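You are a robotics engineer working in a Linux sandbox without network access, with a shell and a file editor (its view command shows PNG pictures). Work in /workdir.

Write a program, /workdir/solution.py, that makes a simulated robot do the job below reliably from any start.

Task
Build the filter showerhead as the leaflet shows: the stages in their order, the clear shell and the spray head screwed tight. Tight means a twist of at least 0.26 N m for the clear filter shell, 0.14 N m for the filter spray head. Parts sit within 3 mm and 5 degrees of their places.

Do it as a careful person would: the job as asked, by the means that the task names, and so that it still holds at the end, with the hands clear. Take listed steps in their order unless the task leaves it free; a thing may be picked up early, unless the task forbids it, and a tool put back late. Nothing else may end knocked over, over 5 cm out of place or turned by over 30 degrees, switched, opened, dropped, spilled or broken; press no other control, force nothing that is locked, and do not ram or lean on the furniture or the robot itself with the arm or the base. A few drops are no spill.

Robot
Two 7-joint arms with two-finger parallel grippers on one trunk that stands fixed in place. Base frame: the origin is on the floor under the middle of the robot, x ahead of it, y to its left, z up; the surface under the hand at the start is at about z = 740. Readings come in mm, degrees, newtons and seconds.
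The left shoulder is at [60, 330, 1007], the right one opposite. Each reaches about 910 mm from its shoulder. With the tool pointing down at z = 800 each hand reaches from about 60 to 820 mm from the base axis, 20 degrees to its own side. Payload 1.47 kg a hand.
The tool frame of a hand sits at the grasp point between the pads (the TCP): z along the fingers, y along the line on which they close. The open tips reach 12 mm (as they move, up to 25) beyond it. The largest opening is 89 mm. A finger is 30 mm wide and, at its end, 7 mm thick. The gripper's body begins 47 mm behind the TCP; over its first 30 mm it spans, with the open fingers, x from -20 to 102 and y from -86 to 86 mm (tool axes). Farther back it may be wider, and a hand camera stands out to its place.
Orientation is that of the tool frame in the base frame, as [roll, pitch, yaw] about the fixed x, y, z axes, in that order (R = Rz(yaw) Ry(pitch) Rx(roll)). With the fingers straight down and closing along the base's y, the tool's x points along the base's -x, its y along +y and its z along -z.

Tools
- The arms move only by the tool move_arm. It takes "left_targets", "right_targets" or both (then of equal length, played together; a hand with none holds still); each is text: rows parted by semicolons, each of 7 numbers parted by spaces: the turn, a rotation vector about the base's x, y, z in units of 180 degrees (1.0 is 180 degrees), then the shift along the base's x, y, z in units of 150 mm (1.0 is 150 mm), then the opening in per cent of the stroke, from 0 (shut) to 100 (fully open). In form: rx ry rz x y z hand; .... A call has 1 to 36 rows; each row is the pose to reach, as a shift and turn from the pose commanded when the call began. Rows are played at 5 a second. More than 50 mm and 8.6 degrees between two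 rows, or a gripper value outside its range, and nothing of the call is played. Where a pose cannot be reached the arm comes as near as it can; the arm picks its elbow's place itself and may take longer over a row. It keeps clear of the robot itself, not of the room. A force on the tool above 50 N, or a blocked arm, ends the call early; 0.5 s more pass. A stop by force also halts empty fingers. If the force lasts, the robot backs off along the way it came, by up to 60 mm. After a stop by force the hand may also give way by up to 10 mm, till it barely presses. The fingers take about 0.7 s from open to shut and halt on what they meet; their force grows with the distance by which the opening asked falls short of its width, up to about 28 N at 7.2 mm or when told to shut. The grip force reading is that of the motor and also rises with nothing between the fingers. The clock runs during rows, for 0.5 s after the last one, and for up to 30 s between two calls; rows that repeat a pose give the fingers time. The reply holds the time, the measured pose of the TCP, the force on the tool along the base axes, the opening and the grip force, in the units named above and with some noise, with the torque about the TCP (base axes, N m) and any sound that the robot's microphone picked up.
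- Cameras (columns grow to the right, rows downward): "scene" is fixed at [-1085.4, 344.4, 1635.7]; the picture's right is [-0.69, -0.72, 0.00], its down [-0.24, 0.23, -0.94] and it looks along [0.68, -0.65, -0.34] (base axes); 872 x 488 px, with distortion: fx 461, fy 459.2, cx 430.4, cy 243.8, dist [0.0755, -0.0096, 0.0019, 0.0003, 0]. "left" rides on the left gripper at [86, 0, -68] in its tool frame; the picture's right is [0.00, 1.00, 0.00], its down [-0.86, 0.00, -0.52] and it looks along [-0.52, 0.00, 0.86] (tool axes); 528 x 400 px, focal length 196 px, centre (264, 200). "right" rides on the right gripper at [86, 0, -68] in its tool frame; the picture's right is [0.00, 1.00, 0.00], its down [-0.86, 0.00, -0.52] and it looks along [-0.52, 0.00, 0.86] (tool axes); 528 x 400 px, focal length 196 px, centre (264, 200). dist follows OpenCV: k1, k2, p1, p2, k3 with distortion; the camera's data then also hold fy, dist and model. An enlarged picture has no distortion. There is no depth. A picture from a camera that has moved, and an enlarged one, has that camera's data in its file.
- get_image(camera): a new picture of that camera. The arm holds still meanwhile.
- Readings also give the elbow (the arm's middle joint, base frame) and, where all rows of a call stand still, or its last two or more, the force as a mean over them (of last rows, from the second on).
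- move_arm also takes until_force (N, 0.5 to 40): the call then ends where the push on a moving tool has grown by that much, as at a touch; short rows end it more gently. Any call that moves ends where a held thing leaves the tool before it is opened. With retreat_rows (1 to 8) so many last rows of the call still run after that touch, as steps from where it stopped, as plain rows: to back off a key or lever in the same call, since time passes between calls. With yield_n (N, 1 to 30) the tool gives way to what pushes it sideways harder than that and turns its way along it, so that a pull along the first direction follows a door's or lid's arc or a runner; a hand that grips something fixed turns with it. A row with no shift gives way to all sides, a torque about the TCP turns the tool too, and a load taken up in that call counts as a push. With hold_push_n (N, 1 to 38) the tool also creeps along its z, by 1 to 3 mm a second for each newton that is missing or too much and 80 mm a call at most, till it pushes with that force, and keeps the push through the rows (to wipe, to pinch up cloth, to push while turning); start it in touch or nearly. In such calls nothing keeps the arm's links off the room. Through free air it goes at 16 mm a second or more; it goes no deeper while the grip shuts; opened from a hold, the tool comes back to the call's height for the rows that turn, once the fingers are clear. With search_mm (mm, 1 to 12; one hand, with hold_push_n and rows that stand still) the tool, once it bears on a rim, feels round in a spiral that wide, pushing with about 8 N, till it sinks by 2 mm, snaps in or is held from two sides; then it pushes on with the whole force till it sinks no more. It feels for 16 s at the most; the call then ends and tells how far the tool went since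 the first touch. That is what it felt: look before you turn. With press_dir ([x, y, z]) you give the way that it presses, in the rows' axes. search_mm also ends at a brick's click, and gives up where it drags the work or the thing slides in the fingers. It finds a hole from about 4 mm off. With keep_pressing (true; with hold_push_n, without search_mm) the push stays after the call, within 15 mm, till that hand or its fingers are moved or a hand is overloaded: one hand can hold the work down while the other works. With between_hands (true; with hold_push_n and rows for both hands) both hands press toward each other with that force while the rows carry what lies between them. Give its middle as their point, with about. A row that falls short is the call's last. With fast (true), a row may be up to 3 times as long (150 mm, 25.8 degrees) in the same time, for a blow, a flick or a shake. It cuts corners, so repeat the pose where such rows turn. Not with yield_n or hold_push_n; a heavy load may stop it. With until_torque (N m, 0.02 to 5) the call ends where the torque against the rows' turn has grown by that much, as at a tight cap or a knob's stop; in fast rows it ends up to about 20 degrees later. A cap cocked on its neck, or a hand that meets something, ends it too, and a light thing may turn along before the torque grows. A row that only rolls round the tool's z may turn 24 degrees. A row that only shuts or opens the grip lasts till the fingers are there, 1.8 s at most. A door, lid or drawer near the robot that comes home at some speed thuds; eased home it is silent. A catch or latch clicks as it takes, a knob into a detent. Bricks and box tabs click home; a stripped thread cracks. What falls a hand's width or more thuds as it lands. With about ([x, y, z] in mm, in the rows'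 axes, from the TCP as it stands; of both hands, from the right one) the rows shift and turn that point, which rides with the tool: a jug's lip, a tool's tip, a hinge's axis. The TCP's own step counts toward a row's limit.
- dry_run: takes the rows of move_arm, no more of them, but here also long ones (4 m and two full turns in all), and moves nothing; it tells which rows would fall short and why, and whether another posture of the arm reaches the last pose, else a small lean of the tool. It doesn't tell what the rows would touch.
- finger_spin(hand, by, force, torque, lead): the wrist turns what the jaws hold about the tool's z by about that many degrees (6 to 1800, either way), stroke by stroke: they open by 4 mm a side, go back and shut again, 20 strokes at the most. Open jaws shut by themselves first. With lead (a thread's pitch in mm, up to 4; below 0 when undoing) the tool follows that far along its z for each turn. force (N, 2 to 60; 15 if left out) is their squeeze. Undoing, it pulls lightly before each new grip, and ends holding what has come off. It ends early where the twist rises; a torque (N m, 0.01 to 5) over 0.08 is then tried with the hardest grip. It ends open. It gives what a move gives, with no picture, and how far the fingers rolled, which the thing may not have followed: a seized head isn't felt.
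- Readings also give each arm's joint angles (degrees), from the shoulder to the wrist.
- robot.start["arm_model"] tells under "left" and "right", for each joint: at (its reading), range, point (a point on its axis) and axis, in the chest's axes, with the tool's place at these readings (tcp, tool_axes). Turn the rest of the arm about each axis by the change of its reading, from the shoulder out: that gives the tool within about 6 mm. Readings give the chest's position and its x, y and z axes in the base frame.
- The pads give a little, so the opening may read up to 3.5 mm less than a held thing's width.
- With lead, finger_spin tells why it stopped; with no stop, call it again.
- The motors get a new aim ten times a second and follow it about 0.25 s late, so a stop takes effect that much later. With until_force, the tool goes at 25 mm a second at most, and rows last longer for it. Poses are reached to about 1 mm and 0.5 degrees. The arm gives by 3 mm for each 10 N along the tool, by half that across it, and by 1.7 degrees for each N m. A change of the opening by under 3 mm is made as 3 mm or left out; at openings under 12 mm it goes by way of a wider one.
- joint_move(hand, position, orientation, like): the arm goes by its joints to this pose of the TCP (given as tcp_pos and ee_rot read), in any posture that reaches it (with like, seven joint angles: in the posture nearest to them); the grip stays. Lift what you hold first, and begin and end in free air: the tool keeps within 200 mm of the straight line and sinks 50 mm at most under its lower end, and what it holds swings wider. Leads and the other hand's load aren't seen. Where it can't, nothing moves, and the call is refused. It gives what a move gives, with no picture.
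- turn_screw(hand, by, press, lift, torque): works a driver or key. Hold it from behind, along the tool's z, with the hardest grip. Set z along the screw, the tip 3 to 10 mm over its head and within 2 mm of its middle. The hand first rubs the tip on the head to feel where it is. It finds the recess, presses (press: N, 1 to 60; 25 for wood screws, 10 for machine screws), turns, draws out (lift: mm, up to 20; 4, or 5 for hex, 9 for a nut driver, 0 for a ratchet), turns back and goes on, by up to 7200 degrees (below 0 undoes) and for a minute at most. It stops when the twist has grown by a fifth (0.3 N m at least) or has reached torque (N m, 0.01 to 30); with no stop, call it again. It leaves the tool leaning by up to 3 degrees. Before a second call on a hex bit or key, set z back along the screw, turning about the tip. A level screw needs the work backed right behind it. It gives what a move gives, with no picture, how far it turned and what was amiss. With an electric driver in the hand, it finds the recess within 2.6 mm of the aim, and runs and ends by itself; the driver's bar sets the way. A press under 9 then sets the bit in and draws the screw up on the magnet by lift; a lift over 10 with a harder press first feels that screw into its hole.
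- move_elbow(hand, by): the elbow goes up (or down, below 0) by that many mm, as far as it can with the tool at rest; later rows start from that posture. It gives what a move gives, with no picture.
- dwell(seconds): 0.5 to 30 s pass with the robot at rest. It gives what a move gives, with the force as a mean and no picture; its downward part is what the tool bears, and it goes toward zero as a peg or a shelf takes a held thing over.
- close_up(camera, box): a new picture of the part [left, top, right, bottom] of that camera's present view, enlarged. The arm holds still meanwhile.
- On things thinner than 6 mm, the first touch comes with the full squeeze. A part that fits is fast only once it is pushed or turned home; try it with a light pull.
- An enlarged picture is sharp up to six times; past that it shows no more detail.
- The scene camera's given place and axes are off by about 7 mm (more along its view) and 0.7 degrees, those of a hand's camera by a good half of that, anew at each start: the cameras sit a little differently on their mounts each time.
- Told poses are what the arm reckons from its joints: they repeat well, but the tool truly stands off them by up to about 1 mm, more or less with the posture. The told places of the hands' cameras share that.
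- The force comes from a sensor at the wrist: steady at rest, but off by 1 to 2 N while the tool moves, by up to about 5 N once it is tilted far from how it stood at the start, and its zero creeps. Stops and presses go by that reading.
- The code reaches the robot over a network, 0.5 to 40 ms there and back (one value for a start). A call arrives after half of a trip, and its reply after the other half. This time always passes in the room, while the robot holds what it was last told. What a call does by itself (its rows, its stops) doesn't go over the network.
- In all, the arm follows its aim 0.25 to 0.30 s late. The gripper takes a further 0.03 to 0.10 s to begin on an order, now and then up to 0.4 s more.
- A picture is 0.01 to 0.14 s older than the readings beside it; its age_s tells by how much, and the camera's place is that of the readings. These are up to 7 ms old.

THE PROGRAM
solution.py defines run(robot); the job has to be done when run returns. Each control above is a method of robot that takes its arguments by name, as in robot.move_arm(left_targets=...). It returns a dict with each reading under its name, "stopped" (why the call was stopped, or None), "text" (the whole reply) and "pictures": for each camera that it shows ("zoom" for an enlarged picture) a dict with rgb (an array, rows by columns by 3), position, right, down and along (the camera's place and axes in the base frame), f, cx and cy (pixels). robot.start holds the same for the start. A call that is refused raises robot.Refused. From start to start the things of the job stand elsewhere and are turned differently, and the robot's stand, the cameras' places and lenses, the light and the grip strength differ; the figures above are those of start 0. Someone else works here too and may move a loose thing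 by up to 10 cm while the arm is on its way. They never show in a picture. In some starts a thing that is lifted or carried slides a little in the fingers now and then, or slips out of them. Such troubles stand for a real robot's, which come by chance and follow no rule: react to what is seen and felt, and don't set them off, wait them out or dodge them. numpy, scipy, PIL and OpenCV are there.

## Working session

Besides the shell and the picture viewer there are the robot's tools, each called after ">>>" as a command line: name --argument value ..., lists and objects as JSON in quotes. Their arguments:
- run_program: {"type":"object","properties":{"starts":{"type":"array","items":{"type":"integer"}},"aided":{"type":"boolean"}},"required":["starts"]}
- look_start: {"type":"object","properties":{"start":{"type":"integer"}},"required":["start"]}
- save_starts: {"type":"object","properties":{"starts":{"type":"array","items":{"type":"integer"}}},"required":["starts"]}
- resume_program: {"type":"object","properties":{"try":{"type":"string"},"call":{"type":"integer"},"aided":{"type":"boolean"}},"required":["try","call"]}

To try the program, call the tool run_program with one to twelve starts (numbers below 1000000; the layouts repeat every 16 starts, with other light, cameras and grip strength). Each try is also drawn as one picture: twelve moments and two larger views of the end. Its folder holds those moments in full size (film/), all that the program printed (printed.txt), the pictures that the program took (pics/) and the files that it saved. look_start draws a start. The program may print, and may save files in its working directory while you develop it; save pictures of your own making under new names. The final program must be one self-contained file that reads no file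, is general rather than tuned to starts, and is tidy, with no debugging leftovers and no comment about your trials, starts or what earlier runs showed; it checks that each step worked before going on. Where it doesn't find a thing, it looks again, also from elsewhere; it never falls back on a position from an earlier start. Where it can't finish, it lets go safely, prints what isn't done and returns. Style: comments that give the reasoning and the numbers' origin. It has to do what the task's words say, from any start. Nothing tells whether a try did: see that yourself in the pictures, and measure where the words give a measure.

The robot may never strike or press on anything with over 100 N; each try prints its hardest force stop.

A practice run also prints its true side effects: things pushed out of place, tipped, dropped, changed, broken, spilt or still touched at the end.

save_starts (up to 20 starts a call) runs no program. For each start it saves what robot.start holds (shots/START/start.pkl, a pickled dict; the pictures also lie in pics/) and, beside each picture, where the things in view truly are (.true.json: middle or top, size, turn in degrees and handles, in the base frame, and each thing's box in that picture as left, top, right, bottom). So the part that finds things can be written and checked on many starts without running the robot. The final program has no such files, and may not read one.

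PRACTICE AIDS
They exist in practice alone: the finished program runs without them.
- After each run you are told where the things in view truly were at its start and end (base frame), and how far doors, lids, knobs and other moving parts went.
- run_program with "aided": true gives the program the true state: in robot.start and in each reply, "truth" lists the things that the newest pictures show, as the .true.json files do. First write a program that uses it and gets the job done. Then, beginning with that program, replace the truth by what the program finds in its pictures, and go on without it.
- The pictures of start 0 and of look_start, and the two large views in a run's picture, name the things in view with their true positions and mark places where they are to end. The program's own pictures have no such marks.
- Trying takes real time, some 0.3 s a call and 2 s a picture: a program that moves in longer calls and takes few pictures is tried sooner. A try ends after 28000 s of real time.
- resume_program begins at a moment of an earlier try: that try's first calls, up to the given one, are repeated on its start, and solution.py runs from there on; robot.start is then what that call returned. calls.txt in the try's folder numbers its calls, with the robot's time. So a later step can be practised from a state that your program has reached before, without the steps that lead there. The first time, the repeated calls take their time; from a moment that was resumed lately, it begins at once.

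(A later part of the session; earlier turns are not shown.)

```bash
cd /workdir; grep -vE " q\[|picture|still" runs/105_start904/log.txt | cut -c1-220
```

```text
#201 STACK cotton stage [0.21 0.88 0.77] [420.1 -38.9 797.4] ax[0.01 0.01 1.  ] q0.39 ERR[ 59.2 178.1  40.4] true tilt 25 yaw 170.0 True
#204 LOCATE [-0.92 -1.1   0.23] [419.1 -41.4 748.8] ax[-0.    0.01  1.  ] q0.53 ERR[-0.  -1.   0.8] true tilt 0 yaw -90.0
#204 STACK cotton stage [0.28 0.07 2.72] [419.3 -40.9 799.3] ax[-0.01 -0.02  1.  ] q0.42 ERR[ 58.2 176.   42.3] true tilt 25 yaw 170.0 True
#206 LOCATE [ 0.61  1.05 -0.2 ] [419.4 -39.5 748.4] ax[ 0.   -0.01  1.  ] q0.59 ERR[0.6 0.2 0.4] true tilt 0 yaw -90.0
#206 STACK cotton stage [0.93 0.03 0.21] [420.5 -39.8 796.8] ax[0.01 0.01 1.  ] q0.35 ERR[ 59.6 177.2  39.8] true tilt 25 yaw 170.0 True
#213    free [420.2 -32.3 777.3] ax[ 0.   -0.44  0.9 ] q0.57 [415.  -43.7 779.9] ax[0.62 0.15 0.77] q0.55 [416.  -33.8 781.5] ax[ 0.46 -0.44  0.77] q0.53 [425.4 -41.6 777.3] ax[-0.42  0.11  0.9 ] q0.00 [423.2 -39.  779.4
#213 ROUND cotton stage [423.2 -39.  779.4] ax[-0.14 -0.02  0.99] q0.66 ERR[ 61.2 177.9  22.4] true tilt 25 yaw 170.0
#213      like 0.84 speckle 0.137
#217    frame [394.59 -39.79 748.61] -0.17 72 0.96
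#224    free [422.9 -27.  771.2] ax[-0.32 -0.66  0.68] q0.50 [420.  -25.4 767.6] ax[-0.03 -0.72  0.69] q0.57 [408.7 -48.8 768.1] ax[0.78 0.28 0.56] q0.00 [417.6 -25.7 768.3] ax[ 0.1  -0.71  0.7 ] q0.54 [416.3 -30.1 769.6
#224 ROUND lower screen [416.3 -30.1 769.6] ax[ 0.14 -0.44  0.89] q0.85 ERR[ -3.4   8.  -22.7] true tilt 0 yaw -113.0
#224      like 0.0 speckle 0.094
#224      like 0.0 speckle 0.159
#224      like 0.0 speckle 0.094
#228    frame [394.59 -39.79 748.61] -0.0 72 0.97
#229    candidate lower screen [308.4 174.4 756.6] ax[0. 0. 1.] q0.32 -> [309.5 175.4 756.2] ax[-0. -0.  1.] q0.74 ERR[0.5 0.4 0.2] true tilt 0 yaw -90.0
#229      like 0.97 speckle 0.47
#231 LOCATE [0.46 0.05 0.47] [420.  -39.9 749.1] ax[0. 0. 1.] q0.88 ERR[1.1 0.2 1.1] true tilt 0 yaw -90.0
#231 STACK seal [0.46 0.05 6.14] [420.  -39.8 784.8] ax[0.08 0.21 0.97] q0.45 ERR[ 0.2 -0.4  6.8] true tilt 0 yaw -12.0
#233 LOCATE [0.46 0.05 0.47] [420.  -39.9 749.1] ax[0. 0. 1.] q0.88 ERR[1.1 0.2 1.1] true tilt 0 yaw -90.0
#233 LOCATE [-0.18  0.25  0.24] [419.3 -39.6 748.9] ax[ 0. -0.  1.] q0.82 ERR[0.4 0.4 0.9] true tilt 0 yaw -90.0
#233 STACK seal [0.14 0.15 1.52] [419.7 -39.7 780.1] ax[0.02 0.03 1.  ] q1.00 ERR[-0.2 -0.7  2.2] true tilt 0 yaw -12.0
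#233 PRINT The seal is in its place.
#237    frame [394.59 -39.87 748.61] -0.0 72 0.99
#239 PLAN lower screen left 195 hold [-6.8  0.  23.2] ax[ 0.26  0.   -0.97] q0.00 winding 240 gap 62.7
#242 INSPECT lower screen [309.5 175.4 756.2] ax[-0. -0.  1.] q0.74 -> [309.5 175.4 756. ] ax[-0. -0.  1.] q0.82 ERR[ 0.5  0.4 -0. ] true tilt 0 yaw -90.0
#249 PLACING lower screen 80 winding 195 fall 6.8
#251 LOCATE [0.19 0.34 0.32] [419.7 -39.3 748.9] ax[ 0. -0.  1.] q0.81 ERR[0.8 0.5 0.9] true tilt 0 yaw -90.0
#253 HOLD lower screen [419.5 -40.  890.5] ax[-0. -0.  1.] q0.82 -> [419.3 -40.  890.6] ax[ 0.01 -0.    1.  ] q0.94 ERR[0.4 0.  0.6] true tilt 1 yaw -136.0 | [419.3 -40.  890.6] ax[ 0.01 -0.    1.  ] q0.94 [419.7 -39.9 8
#259 LOWERED lower screen short -1.0 ERR[ 0.   0.2 -0.6] true tilt 1 yaw -136.0
#269    free [423.  -27.5 766.4] ax[-0.18 -0.63  0.76] q0.00 [410.5 -43.5 767.4] ax[0.42 0.11 0.9 ] q0.00 [405.9 -48.4 771.2] ax[0.71 0.46 0.53] q0.51 [415.5 -54.2 774.7] ax[-0.28 -0.95 -0.12] q0.50 [414.6 -31.3 770.3] a
#269 ROUND lower screen [405.9 -48.4 771.2] ax[0.71 0.46 0.53] q0.51 ERR[-12.7  -8.5 -21.7] true tilt 0 yaw -113.0
#269      like 0.53 speckle 0.194
#273    frame [394.77 -39.53 748.61] -0.0 72 0.99
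#274    candidate lower screen [ 358.5 -214.9  748.6] ax[0. 0. 1.] q0.40 -> [ 358.9 -214.6  748.6] ax[ 0. -0.  1.] q0.30 ERR[ -61.1 -175.6  -43.4] true tilt 0 yaw -113.0
#275    candidate lower screen [ 148.1 -363.2  740.6] ax[0. 0. 1.] q0.37 -> [ 140.9 -363.1  740.6] ax[-0.  0.  1.] q0.16 ERR[-279.1 -323.1  -55.4] true tilt 0 yaw -138.0
#276    candidate upper screen [ 358.5 -214.9  748.6] ax[0. 0. 1.] q0.40 -> [ 358.9 -214.6  748.7] ax[ 0. -0.  1.] q0.31 ERR[ -61.1 -175.6  -43.3] true tilt 0 yaw -113.0
#277    candidate upper screen [ 148.1 -363.2  740.6] ax[0. 0. 1.] q0.37 -> [ 140.6 -364.4  740.6] ax[-0. -0.  1.] q0.19 ERR[-279.4 -324.4  -55.4] true tilt 0 yaw -138.0
#284    free [419.9 -39.1 776.3] ax[ 0.01 -0.11  0.99] q0.59 [419.1 -39.9 778.1] ax[0.06 0.01 1.  ] q0.58 [420.9 -39.9 774.8] ax[-0.18 -0.04  0.98] q0.56 [419.7 -35.8 768.2] ax[ 0.01 -0.45  0.89] q0.49 [443.8 -29.5 756.2
#284 ROUND seal [419.9 -39.1 776.3] ax[ 0.01 -0.11  0.99] q0.59 ERR[-0.1 -0.3 -1.6] true tilt 0 yaw -12.0
#284      like 1.0 speckle 0.146
#288    frame [394.77 -40.53 748.61] -0.0 72 0.97
#289    candidate lower screen [ 359.2 -215.9  748.6] ax[0. 0. 1.] q0.37 -> [ 358.8 -214.8  748.7] ax[ 0. -0.  1.] q0.28 ERR[ -61.2 -175.8  -43.3] true tilt 0 yaw -113.0
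#290    candidate upper screen [ 359.2 -215.9  748.6] ax[0. 0. 1.] q0.37 -> [ 358.8 -214.8  748.7] ax[ 0. -0.  1.] q0.23 ERR[ -61.2 -175.8  -43.3] true tilt 0 yaw -113.0
#292 STACK base [0.01 0.04 1.35] [419.8 -39.5 750. ] ax[-0.    0.01  1.  ] q0.72 ERR[0.7 1.4 2. ] true tilt 0 yaw -90.0 True
#292 PRINT The base is in its place.
#296    frame [394.77 -39.53 748.61] -0.0 72 0.97
#297    candidate lower screen [ 358.8 -216.4  748.6] ax[0. 0. 1.] q0.67 -> [ 359.8 -216.2  748.6] ax[ 0. -0.  1.] q0.40 ERR[ -60.2 -177.2  -43.4] true tilt 0 yaw -113.0
#298    candidate lower screen [ 90.3 375.6 740.6] ax[0. 0. 1.] q0.32 -> [ 90.6 376.3 740.6] ax[0. 0. 1.] q0.12 ERR[-329.4  415.3  -51.4] true tilt 0 yaw -113.0
#299    candidate upper screen [ 358.8 -216.4  748.6] ax[0. 0. 1.] q0.67 -> [ 359.8 -216.2  748.6] ax[ 0. -0.  1.] q0.39 ERR[ -60.2 -177.2  -43.4] true tilt 0 yaw -113.0
#300    candidate upper screen [ 90.3 375.6 740.6] ax[0. 0. 1.] q0.32 -> [ 91.9 376.6 740.6] ax[ 0. -0.  1.] q0.13 ERR[-328.1  415.6  -51.4] true tilt 0 yaw -113.0
#300 PRINT Trouble with the seal: there is no room to take it.
#304    frame [394.77 -39.53 748.61] -0.0 72 0.99
#305    candidate lower screen [ 359.8 -215.   748.6] ax[0. 0. 1.] q0.33 -> [ 358.9 -214.6  748.6] ax[ 0. -0.  1.] q0.29 ERR[ -61.1 -175.6  -43.4] true tilt 0 yaw -113.0
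#306    candidate upper screen [ 359.8 -215.   748.6] ax[0. 0. 1.] q0.33 -> [ 359.  -214.6  748.6] ax[ 0. -0.  1.] q0.29 ERR[ -61.  -175.6  -43.4] true tilt 0 yaw -113.0
#306 PRINT Trouble with the seal: there is no room to take it.
#310    frame [394.77 -39.53 748.61] -0.0 72 0.97
#311    candidate lower screen [ 360.3 -215.1  748.6] ax[0. 0. 1.] q0.38 -> [ 359.1 -214.6  748.7] ax[ 0. -0.  1.] q0.30 ERR[ -60.9 -175.6  -43.3] true tilt 0 yaw -113.0
#312    candidate upper screen [ 360.3 -215.1  748.6] ax[0. 0. 1.] q0.38 -> [ 359.  -214.5  748.7] ax[ 0. -0.  1.] q0.29 ERR[ -61.  -175.5  -43.3] true tilt 0 yaw -113.0
#312 PRINT Trouble with the seal: there is no room to take it.
#316    frame [394.77 -39.53 748.61] -0.0 72 0.99
#317    candidate lower screen [ 143.5 -372.8  740.6] ax[0. 0. 1.] q0.43 -> [ 140.7 -363.9  740.6] ax[-0.  0.  1.] q0.16 ERR[-279.3 -323.9  -55.4] true tilt 0 yaw -138.0
#318    candidate upper screen [ 143.5 -372.8  740.6] ax[0. 0. 1.] q0.43 -> [ 140.7 -364.4  740.6] ax[-0.  0.  1.] q0.18 ERR[-279.3 -324.4  -55.4] true tilt 0 yaw -138.0
#318 PRINT Trouble with the seal: there is no room to take it.
#322    frame [393.77 -39.53 748.61] -0.0 72 0.99
#323    candidate lower screen [ 358.5 -215.   748.6] ax[0. 0. 1.] q0.84 -> [ 358.9 -214.6  748.6] ax[ 0. -0.  1.] q0.29 ERR[ -61.1 -175.6  -43.4] true tilt 0 yaw -113.0
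#324    candidate upper screen [ 358.5 -215.   748.6] ax[0. 0. 1.] q0.84 -> [ 358.9 -214.6  748.6] ax[ 0. -0.  1.] q0.28 ERR[ -61.1 -175.6  -43.4] true tilt 0 yaw -113.0
#324 PRINT Trouble with the seal: there is no room to take it.
#328    frame [394.77 -40.53 748.61] -0.0 72 0.97
#329    candidate lower screen [ 358.5 -215.8  748.6] ax[0. 0. 1.] q0.58 -> [ 358.9 -214.4  748.6] ax[ 0. -0.  1.] q0.24 ERR[ -61.1 -175.4  -43.4] true tilt 0 yaw -113.0
#330    candidate upper screen [ 358.5 -215.8  748.6] ax[0. 0. 1.] q0.58 -> [ 358.9 -214.4  748.6] ax[ 0. -0.  1.] q0.25 ERR[ -61.1 -175.4  -43.4] true tilt 0 yaw -113.0
#330 PRINT Trouble with the seal: there is no room to take it.
#334    frame [393.77 -40.53 748.61] -0.0 72 0.99
#335    candidate lower screen [ 87.3 375.6 740.6] ax[0. 0. 1.] q0.33 -> [ 80.7 366.  740.6] ax[ 0. -0.  1.] q0.12 ERR[-339.3  405.   -51.4] true tilt 0 yaw -113.0
#336    candidate upper screen [ 87.3 375.6 740.6] ax[0. 0. 1.] q0.33 -> [ 94.6 374.4 740.6] ax[ 0. -0.  1.] q0.11 ERR[-325.4  413.4  -51.4] true tilt 0 yaw -113.0
#336 PRINT Trouble with the seal: there is no room to take it.
#340    frame [394.77 -39.53 748.61] -0.0 72 0.97
#341    candidate lower screen [  74.8 -291.2  740.6] ax[0. 0. 1.] q0.39 -> [  74.3 -291.6  740.6] ax[ 0. -0.  1.] q0.19 ERR[-345.7 -251.6  -55.4] true tilt 0 yaw -138.0
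#342    candidate upper screen [  74.8 -291.2  740.6] ax[0. 0. 1.] q0.39 -> [  73.7 -291.   740.6] ax[ 0. -0.  1.] q0.16 ERR[-346.3 -251.   -55.4] true tilt 0 yaw -138.0
#342 PRINT Trouble with the seal: there is no room to take it.
#346    frame [393.77 -39.53 748.61] -0.0 72 0.99
#347    candidate lower screen [ 358.5 -215.3  748.6] ax[0. 0. 1.] q0.50 -> [ 358.8 -214.6  748.6] ax[ 0. -0.  1.] q0.25 ERR[ -61.2 -175.6  -43.4] true tilt 0 yaw -113.0
#348    candidate lower screen [  73.4 -290.9  740.6] ax[0. 0. 1.] q0.35 -> [  72.9 -291.5  740.6] ax[ 0. -0.  1.] q0.18 ERR[-347.1 -251.5  -55.4] true tilt 0 yaw -138.0
#349    candidate upper screen [ 358.5 -215.3  748.6] ax[0. 0. 1.] q0.50 -> [ 358.8 -214.6  748.6] ax[ 0. -0.  1.] q0.27 ERR[ -61.2 -175.6  -43.4] true tilt 0 yaw -113.0
#350    candidate upper screen [  73.4 -290.9  740.6] ax[0. 0. 1.] q0.35 -> [  72.9 -291.5  740.6] ax[0. 0. 1.] q0.17 ERR[-347.1 -251.5  -55.4] true tilt 0 yaw -138.0
#350 PRINT Trouble with the seal: there is no room to take it.
#354    frame [393.77 -40.53 748.61] -0.0 72 0.97
#355    candidate lower screen [ 358.1 -215.5  748.6] ax[0. 0. 1.] q0.85 -> [ 358.7 -214.4  748.7] ax[ 0. -0.  1.] q0.27 ERR[ -61.3 -175.4  -43.3] true tilt 0 yaw -113.0
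#356    candidate upper screen [ 358.1 -215.5  748.6] ax[0. 0. 1.] q0.85 -> [ 358.7 -214.4  748.7] ax[ 0. -0.  1.] q0.26 ERR[ -61.3 -175.4  -43.3] true tilt 0 yaw -113.0
#356 PRINT Trouble with the seal: there is no room to take it.
#360    frame [394.77 -39.53 748.61] -0.0 72 0.99
#360 PRINT Trouble with the seal: there is no room to take it.
#364    frame [394.77 -39.53 748.61] -0.0 72 0.99
#365    candidate lower screen [ 359.7 -216.3  748.6] ax[0. 0. 1.] q0.38 -> [ 359.8 -216.3  748.6] ax[ 0. -0.  1.] q0.36 ERR[ -60.2 -177.3  -43.4] true tilt 0 yaw -113.0
#366    candidate lower screen [  74.7 -291.8  740.6] ax[0. 0. 1.] q0.38 -> [  72.8 -291.3  740.6] ax[ 0. -0.  1.] q0.21 ERR[-347.2 -251.3  -55.4] true tilt 0 yaw -138.0
#367    candidate upper screen [ 359.7 -216.3  748.6] ax[0. 0. 1.] q0.38 -> [ 359.8 -216.3  748.7] ax[ 0. -0.  1.] q0.37 ERR[ -60.2 -177.3  -43.3] true tilt 0 yaw -113.0
#368    candidate upper screen [  74.7 -291.8  740.6] ax[0. 0. 1.] q0.38 -> [  73.  -291.7  740.7] ax[ 0. -0.  1.] q0.21 ERR[-347.  -251.7  -55.3] true tilt 0 yaw -138.0
#368 PRINT Trouble with the seal: there is no room to take it.
#372    frame [393.77 -40.53 748.61] -0.0 72 0.99
#373    candidate lower screen [ 88.  376.4 740.6] ax[0. 0. 1.] q0.32 -> [ 79.8 366.9 740.6] ax[-0.  0.  1.] q0.14 ERR[-340.2  405.9  -51.4] true tilt 0 yaw -113.0
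#374    candidate upper screen [ 88.  376.4 740.6] ax[0. 0. 1.] q0.32 -> [ 79.5 367.1 740.6] ax[ 0. -0.  1.] q0.14 ERR[-340.5  406.1  -51.4] true tilt 0 yaw -113.0
#374 PRINT Trouble with the seal: there is no room to take it.
#374 PRINT Stopped: the seal can't be put in its place. Not in place: seal, lower screen, cotton stage, copper stage, carbon stage, mineral stage, upper screen, shell, restrictor, spray head.
```

```bash
cd /workdir/dev; ls; wc -l src/*
```

```text
_all.py
_res.py
a.png
attrs.py
b.png
build.sh
cams.py
e1.py
e90.py
e904.py
e91.py
e_push.py
ed.py
exp.sh
exp1.py
exp10.py
exp11.py
exp12.py
exp13.py
exp14.py
exp2.py
exp3.py
exp4.py
exp5.py
exp6.py
exp7.py
exp8.py
exp9.py
expc.py
final_084.py
final_089.py
final_093.py
final_103.py
fit0.py
frames.pkl
k.sh
l.sh
last_cotton.py
lg.sh
lib.py
lib0.py
lq.sh
m_left.png
m_right.png
m_scene.png
mo.py
mont.py
mounts.pkl
n904
o1
o1.txt
o2
o2.txt
resume.py
solution_081.py
src
src_054
src_063
src_073
src_074
src_077
src_081
src_089
src_093
src_103
src_exp
starts.pkl
stuck0.pkl
stuck1000.pkl
t1.py
t10.py
t11.py
t12.py
t13.py
t14.py
t15.py
t16.py
t17.py
t18.py
t19.py
t2.py
t20.py
t21.py
t22.py
t23.py
t24.py
t25.py
t26.py
t27.py
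t28.py
t29.py
t3.py
t30.py
t31.py
t32.py
t33.py
t34.py
t35.py
t36.py
t37.py
t38.py
t39.py
t4.py
t40.py
t41.py
t42.py
t43.py
t44.py
t45.py
t46.py
t47.py
t48.py
t5.py
t50.py
t51.py
t52.py
t53.py
t54.py
t55.py
t56.py
t57.py
t6.py
t7.py
t8.py
t9.py
t_elbow.py
t_end.py
t_inv.py
t_pics.py
t_res.py
tr.sh
util.py
x0.py
x1.py
x10.py
x11.py
x12.py
x2.py
x3.py
x4.py
x5.py
x6.py
x7.py
x8.py
x9.py
   159 src/10_head.py
   431 src/20_view.py
   274 src/30_arm.py
   102 src/35_parts.py
   234 src/40_table.py
   214 src/50_plan.py
   337 src/55_bench.py
   344 src/60_job.py
    76 src/90_dev.py
  2171 total
```

```bash
cd /workdir/dev; cat src/55_bench.py
```

```text
# ------------------------------------------------------- moving and looking

HOVER = 70  # mm over a grip at which the fingertips clear every part
# Lookouts over each half of the board: the camera's shift ahead and outward, and the radius in view.
LOOKOUTS = ((0, 250, 250), (-100, 190, 300), (40, 340, 450), (-60, 280, 450))
# Winding, lean, distance and the target's place in the picture; the last ones stand in for those that fail.
CALIBRATION_VIEWS = ((90, -30, 400, 0, 0), (20, 0, 260, 0, 0), (90, 10, 270, 0, -35), (135, -20, 280, 35, 0),
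                     (135, -20, 280, -35, 0), (180, -10, 400, 0, -20), (250, 0, 260, 0, 0), (170, -25, 260, 0, 0),
                     (210, 15, 270, 0, -30), (290, 10, 280, 0, -10), (140, -35, 330, 0, 0), (45, -15, 300, 0, 0),
                     (0, 10, 290, 0, -20), (110, -35, 270, 0, 10))


class Bench:
    """Both arms, and what they know of the table. One arm works at a time."""

    def __init__(self, robot):
        self.arms = Arm(robot, "left"), Arm(robot, "right")
        self.table, self.parts = None, []

    # -- moving

    def route(self, arm, goal):
        """Straight up, across and straight down to the goal, as low as leaves 15 mm to spare.
        Empty where the arm can't reach that high."""
        relief, points, way = Relief(self.table), arm.cloud(), [arm.hand] + arm.way(arm.hand, goal)
        steps = [[start] + arm.way(start, end, 10) for start, end in zip(way, way[1:])]
        needed = [max(max(-relief.headroom(hand.world(points), 15), 15 - relief.headroom(hand.world(points), 2))
                      for hand in step) for step in steps]
        for first, last in sorted(itertools.product(range(0, 200, 10), repeat=2), key=sum):
            lifts = np.linspace(first, last, len(way))
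            across = [hand.shifted(UP * lift) for hand, lift in zip(way, lifts)]
            if (np.minimum(lifts[1:], lifts[:-1]) >= needed).all() and arm.strain(*across[:0:-2]) < np.inf:
                # A repeated pose keeps the lagging arm from cutting the corner.
                return (arm.way(arm.hand, across[0], 15) + across[:bool(first)]
                        + [hand for leg in zip(across, across[1:]) for hand in arm.way(*leg, 48)]  # a row takes 50 mm
                        + (across[-1:] * 2 + arm.way(across[-1], goal, 15) if last else []))
        return []

    def travel(self, arm, goal):
        rest = self.rest(arm)
        # A wrist that has bent back a little on the way down recovers on the way up.
        while -20 < arm.joints[5] < 0 and arm.hand.origin[2] < rest.origin[2] - HOVER:
            if not arm.follow(arm.way(arm.hand, arm.hand.shifted(UP * HOVER), 15)):
                break
        if arm.joints[5] < 0 or not arm.follow(self.route(arm, goal)):
            # A flipped wrist or a drifted elbow is set right well away from the work, and the way begun from there.
            arm.shift(UP * np.clip(rest.origin[2] - arm.hand.origin[2], 0, 200))
            if not arm.follow(arm.way(arm.hand, rest)):
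                arm.shift(rest.origin - arm.hand.origin)
            arm.swing_to(rest)
            if not arm.follow(self.route(arm, goal)):
                arm.missed.append(goal)
                raise Failure("the arm doesn't reach its aim")

    def rest(self, arm):
        return Frame([REST[0], arm.sign * REST[1], self.table.board.origin[2] + 320], tool(arm.sign * 60))

    def park(self, arm):
        rest = self.rest(arm)
        if norm(arm.hand.origin - rest.origin) > 20:
            self.travel(arm, rest)
            if abs(arm.posture(rest) - arm.joints).max() > 30:  # rows let the elbow drift
                arm.swing_to(rest)

    def withdraw(self):
        for arm in self.by_turn() if self.table else ():
            self.park(arm)

    def by_turn(self):
        """The arm that is at work, then the other."""
        return sorted(self.arms, key=lambda arm: arm is not self.arm)

    def use(self, arm):
        self.arm = arm
        self.park(self.by_turn()[1])
        return arm

    def vantage(self, points, candidates):
        """Goes to the first of these hands that is free and whose camera has the points in sight.
        Tells whether there was one."""
        arm, relief = self.arm, Relief(self.table)
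        for hand in candidates:
            eye, q = hand.world(CAMERA.origin), CAMERA.local(hand.local(points))
            seen = (abs(q[:, :2]) < 0.9 * q[:, 2:]).all(1) & ~behind_hand(hand, arm.opening, eye, points)
            for part, pose in [*self.table.loose.items()] + ([(arm.part, hand.world(arm.hold))] if arm.part else []):
                seen &= ~part.shape.hides(pose, points, eye)
            if seen.mean() > 0.9 and relief.headroom(hand.world(arm.cloud()), 15) > 0 and arm.strain(hand) < np.inf:
                if self.route(arm, hand):
                    self.travel(arm, hand)
                    return True
        return False

    # -- getting to know the place

    def prepare(self, retries=2):
        try:
            self.take_stock()
        except Failure as trouble:
            if not retries:
                raise
            print(f"Trouble in looking round: {trouble}.")
            self.withdraw()
            self.prepare(retries - 1)

    def take_stock(self):
        """Finds the board, calibrates the cameras, reads the leaflet and finds the parts."""
        self.find_board()
        table = self.table
        next(self.leaflet_views())  # for now only so that the arms keep clear of it
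        sockets, filled = zip(*(self.calibrate(self.use(arm)) for arm in self.arms))
        shared = np.mean(sockets, 0)
        for arm, socket in zip(self.arms, sockets):
            arm.offset, arm.hand = arm.offset + socket - shared, arm.hand.shifted(shared - socket)
        table.board = table.board.shifted(shared - table.board.world(SOCKET))
        readings = (read_leaflet(view, table.leaflet) for view in self.leaflet_views())
        self.parts = kit(next(order for order in readings if order))
        if any(filled):
            table.built = self.parts[:1]
        self.survey(self.parts[len(table.built):])

    def lookout(self, arm, middle, ahead, outward):
        """The camera looks straight down from 440 mm over the board, higher than the leaflet stands."""
        axes = tool(arm.sign * 90, -28)
        eye = np.minimum(middle, [520, np.inf, np.inf]) + [ahead, arm.sign * outward, 440]
        return Frame(eye - axes @ CAMERA.origin, axes)

    def find_board(self):
        """Anywhere on the table (z = 740) that both arms reach."""
        guess = Frame([480, 0, 740 - TABLE_TOP], np.eye(3))
        for ahead, outward, _ in LOOKOUTS:
            for arm in self.arms:
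                arm.swing_to(self.lookout(arm, guess.origin, ahead, outward))
            views = [arm.look() for arm in self.arms]
            board = find_frame(views, BORDER, guess, 240, 15, (10,))
            if board:
                self.table = Table(board)
                return
        raise Failure("the work board isn't in sight")

    def leaflet_views(self):
        """Pictures of the leaflet behind the board, from one place after another.
        Each is aimed at where the last one showed it."""
        table = self.table
        for distance, arm in itertools.product((480, 430, 530), self.by_turn()):
            guess = table.leaflet or table.board.shifted([220, 0, TABLE_TOP])
            middle = guess.world(SHEET_MIDDLE)
            self.use(arm)
            if self.vantage(middle[None], [viewpoint(middle, tool(0, lean), distance, 0, -12) for lean in (33, 45)]):
                view = arm.look(middle, 240 if table.leaflet else 300)
                leaflet = find_frame([view], SHEET, guess, 140, 25, (10, 3.3, 1.1))
                if leaflet:
                    table.leaflet = leaflet
                    yield view
        raise Failure("the leaflet can't be read")

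    def calibrate(self, arm):
        """Finds how the camera sits on its mount, from views of the socket (or of the base, should
        that stand in it already) from all sides. Returns where this arm reckons the socket to be,
        and whether the base is in it."""
        guess, yaw = self.table.board.world(SOCKET), bearing(self.table.board.axes[:, 0])
        seen, filled = [], 0
        for winding, lean, *place in CALIBRATION_VIEWS:
            if len(seen) < 8 and self.vantage(guess[None], [viewpoint(guess, tool(arm.sign * winding, lean), *place)]):
                view = arm.look(guess + UP * 10, 55)
                socket = find_socket(view, guess, yaw, 20)
                if socket is None:
                    poses = [Pose(guess - UP * (SOCKET[2] + z)) for z in (-10, -5, 0, 5, 10)]
                    pose = fit(BASE, [view], search(BASE, view, poses, grid(20, 1))[0], (10, 10, 10), 0.5)
                    log('   base in socket?', pose)  #DEV
                    if pose.quality > 0.6:
                        socket, filled = pose.at(SOCKET[2]), filled + 1
                if socket is not None:
                    seen.append((view, (socket - view.eye) @ view.axes))
        if len(seen) < 5:
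            raise Failure("the board's socket isn't in sight")

        def errors(unknowns):
            rows = [unknowns[:3] / 5, unknowns[3:6] / 0.5]  # the mount's stated errors, in mm and degrees
            for view, point in seen:
                view.remount(unknowns[:6])
                error = (unknowns[6:] - view.eye) @ view.axes - point
                # A view tells the direction to 0.25 mm, the distance about seven times worse.
                rows.append((error - 0.85 * unit(point) * (error @ unit(point))) / 0.25)
            return np.concatenate(rows)

        solution = least_squares(errors, np.r_[np.zeros(6), guess], loss="soft_l1").x
        log('CAL', arm.side, len(seen), solution, norm(errors(solution)[6:].reshape(-1, 3)) / 4)  #DEV
        arm.mount_error = solution[:6]
        return solution[6:], filled > len(seen) / 2

    # -- finding things

    def overlook(self, ahead, outward, radius):
        """Each arm's picture of its half of the table. Notes where the board is by now,
        and forgets the parts that no longer lie where they did."""
        table = self.table
        for arm in self.by_turn():
            self.travel(arm, self.lookout(arm, table.board.origin, ahead, outward))
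        views = {arm: arm.look(table.board.world(LEFT * arm.sign * 170), radius) for arm in self.arms}
        board = (find_frame(views.values(), BORDER, table.board, 12, 2, (3, 1))
                 or find_frame(views.values(), BORDER, table.board, 120, 20, (10, 3, 1)) or table.board)
        error = board.world(SOCKET) - table.board.world(SOCKET)  # up to 4 mm from this high; more is a true shift
        table.board = board.shifted(-error * (norm(error) < 4))
        for arm, view in views.items():
            arm.brown = view.brown = table.brown(view)
        table.loose = {part: pose for part, pose in table.loose.items()
                       if table.under(part) or any(table.still_there(part, view) for view in views.values())}
        return views

    def survey(self, wanted):
        """Looks where the loose parts are by now, from more lookouts while a wanted part is missing."""
        table, tried = self.table, collections.defaultdict(list)
        for lookout in LOOKOUTS:
            views = self.overlook(*lookout)
            # The pale parts are told apart best in this order: the most marked pattern first, cotton last.
            parts = sorted(self.parts, key=lambda part: [HEAD, SCREEN, SHELL, BASE, part.shape].index(part.shape))
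            patches = collections.defaultdict(list)
            for toppled, part in itertools.product((False, True), parts):
                known = table.loose[part].quality if part in table.loose else 0
                if part not in (*table.built, self.arm.part) and known < SURE + 0.1:
                    # A single picture is trusted less where a toppled part is concerned, which can lie in many ways.
                    tilts, needed = (part.tilts[1:], SURE + 0.2) if toppled else (part.tilts[:1], SURE - 0.05)
                    patches[part] += self.identify(part, views, tilts, max(known, needed))
            for part in wanted:
                patches[part].sort(key=lambda rough: -rough.quality)
                points = [rough.at(part.shape.height / 2) for rough in patches[part]]
                points = [point for point in points if all(norm(point - other) > 30 for other in tried[part])]
                if points and part not in table.loose:
                    tried[part].append(points[0])
                    self.look_round(part, points[0])
            if all(part in table.loose for part in wanted):
                return

    def seek(self, part):
        self.survey([part])
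        if part not in self.table.loose:
            raise Failure(f"the {part.name} isn't in sight")

    def identify(self, part, views, tilts, best_fit):
        """Takes a close look at the patches that might be the part, and notes the best if it beats best_fit.
        Returns their rough poses."""
        table, best_patch = self.table, 0
        patches = [(rough, arm) for arm in views for tilt in tilts for rough in table.spot(part, views[arm], tilt)]
        for rough, arm in sorted(patches, key=lambda patch: -patch[0].quality)[:6]:
            if rough.quality < best_patch - 0.15:
                break
            view = arm.look(rough.at(part.shape.height / 2), 70)
            pose = table.examine(part, view, rough)
            pose.quality -= 0.1 * sum(norm(other.foot - pose.foot) < 8 for other in table.refuted[part])
            log('   candidate', part.name, rough, '->', pose, versus(part, pose))  #DEV
            if pose.quality > best_fit and part.looks_right(view, pose):
                table.loose[part], best_patch, best_fit = pose, rough.quality, pose.quality
        return [rough for rough, _ in patches]

    def look_round(self, part, point):
        """Seeks a part that may lean on something near the point, in pictures from three sides."""
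        table, views = self.table, []
        arm = self.use(self.arms[int(point[1] < 0)])
        hands = [viewpoint(point, tool(arm.sign * winding, lean), distance)
                 for distance in (320, 400) for lean in (0, -20) for winding in range(0, 300, 20)]
        while len(views) < 3 and self.vantage(point[None], hands):
            views.append(arm.look(point, 45 + max(part.shape.radius, part.shape.height / 2)).among(table.things(part)))
            hands = [hand for hand in hands if angle(hand.world(CAMERA.origin) - point, views[-1].eye - point) > 36]
        pose = find_freely(part.shape, views, point, 30) if len(views) > 1 else Pose(point)
        log('ROUND', part.name, pose, versus(part, pose))  #DEV
        needed = SURE * (0.8 if part.mirrors(pose.axis) else 1)  # chrome has no edge where it mirrors the board
        if pose.quality > needed and any(part.looks_right(view, pose) for view in views):
            table.loose[part] = pose

    def inspect(self, part):
        """The exact pose of a loose part that the hand is over."""
        arm, table = self.arm, self.table
        view = arm.look_at(part.shape, table.loose[part])
        pose = table.examine(part, view, table.loose[part])
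        log('INSPECT', part.name, table.loose[part], '->', pose, versus(part, pose))  #DEV
        if pose.quality < SURE:
            table.refuted[part].append(table.loose.pop(part))
            raise Failure("it isn't where it was")
        table.loose[part] = pose
        return pose, view

    def locate_stack(self, over):
        """Looks exactly where the next part has to go: from as near to this hand as the view is free,
        because the arm's small errors change with its posture."""
        arm, table = self.arm, self.table
        socket, seat = table.board.world(SOCKET), table.seat(self.parts[0])
        radius, heights = (25, np.linspace(30, table.top() - seat.foot[2], 5)) if table.built else (18, SOCKET[2:])
        points = np.concatenate([seat.at(height) + level(np.arange(0, 360, 30)) * radius for height in heights])
        middle = points.mean(0)
        for winding in (0, 60, -60):
            near = [] if winding else [over.shifted(by) for by in sorted(grid(160, 20), key=norm)]
            places = (0, -25), (0, -34), (35, 0), (-35, 0)  # in the picture, past what the hand holds
            upright = [viewpoint(middle, tool(arm.sign * (arm.winding(over) + winding + by), lean), 280, *place)
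                       for by in (0, 40, -40) for lean in (-25, 0) for place in places]
            if not self.vantage(points, near + upright):
                continue
            view = arm.look(middle, 12 + norm(points - middle).max())
            if table.built:
                drift = table.drift(view, {arm.part: arm.hand.world(arm.hold)})
            else:
                found = find_socket(view, socket, bearing(table.board.axes[:, 0]), 6)
                drift = None if found is None else found - socket
                log('LOCATE socket', socket, found)  #DEV
            if drift is not None:
                table.board = table.board.shifted(drift * [1, 1, 0])
                return
        raise Failure("the work isn't where it was")

    def check_hold(self):
        """Looks how the part sits in the fingers by now."""
        arm, expected = self.arm, self.arm.hand.world(self.arm.hold)
        view = arm.look_at(arm.part.shape, expected, 18)
        pose = find_held(arm.part, view, expected)
        arm.askew = pose.quality < SURE or angle(pose.axis, expected.axis) > 12  # a look errs by 8 at worst
        if arm.askew:
            raise Failure(f"the {arm.part.name} doesn't sit in the fingers as it should")
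        arm.hold = arm.hand.local(pose)
        return view

    def seen_on_stack(self, part):
        """How the part sits on what is built, seen from low down where heights show well; None if it isn't there."""
        arm, table, seat = self.arm, self.table, self.table.seat(part)
        highest = table.top() - seat.foot[2] + 2
        middle, rim = seat.at(part.shape.height / 2), level(np.arange(0, 360, 20)) * part.shape.radius
        first, size, views = arm.winding(arm.hand), part.shape.radius + 14 + (highest + part.shape.height) / 3, []
        pose = None
        for winding in first + np.array([0, 180, 90, 270]):
            if self.vantage(middle + rim, (viewpoint(middle, tool(arm.sign * (winding + by), lean), 240)
                                           for lean in (15, 0) for by in (0, -25, 25))):
                views.append(arm.look(middle + UP * highest / 3, size))
                pose = table.on_stack(part, views) or pose
                # Glare can blur a rim, so one look alone doesn't overrule what the hand has felt.
                if len(views) == 3 or pose and (views[1:] or part not in table.fast or table.seated(part, pose)):
                    break
        return pose
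```

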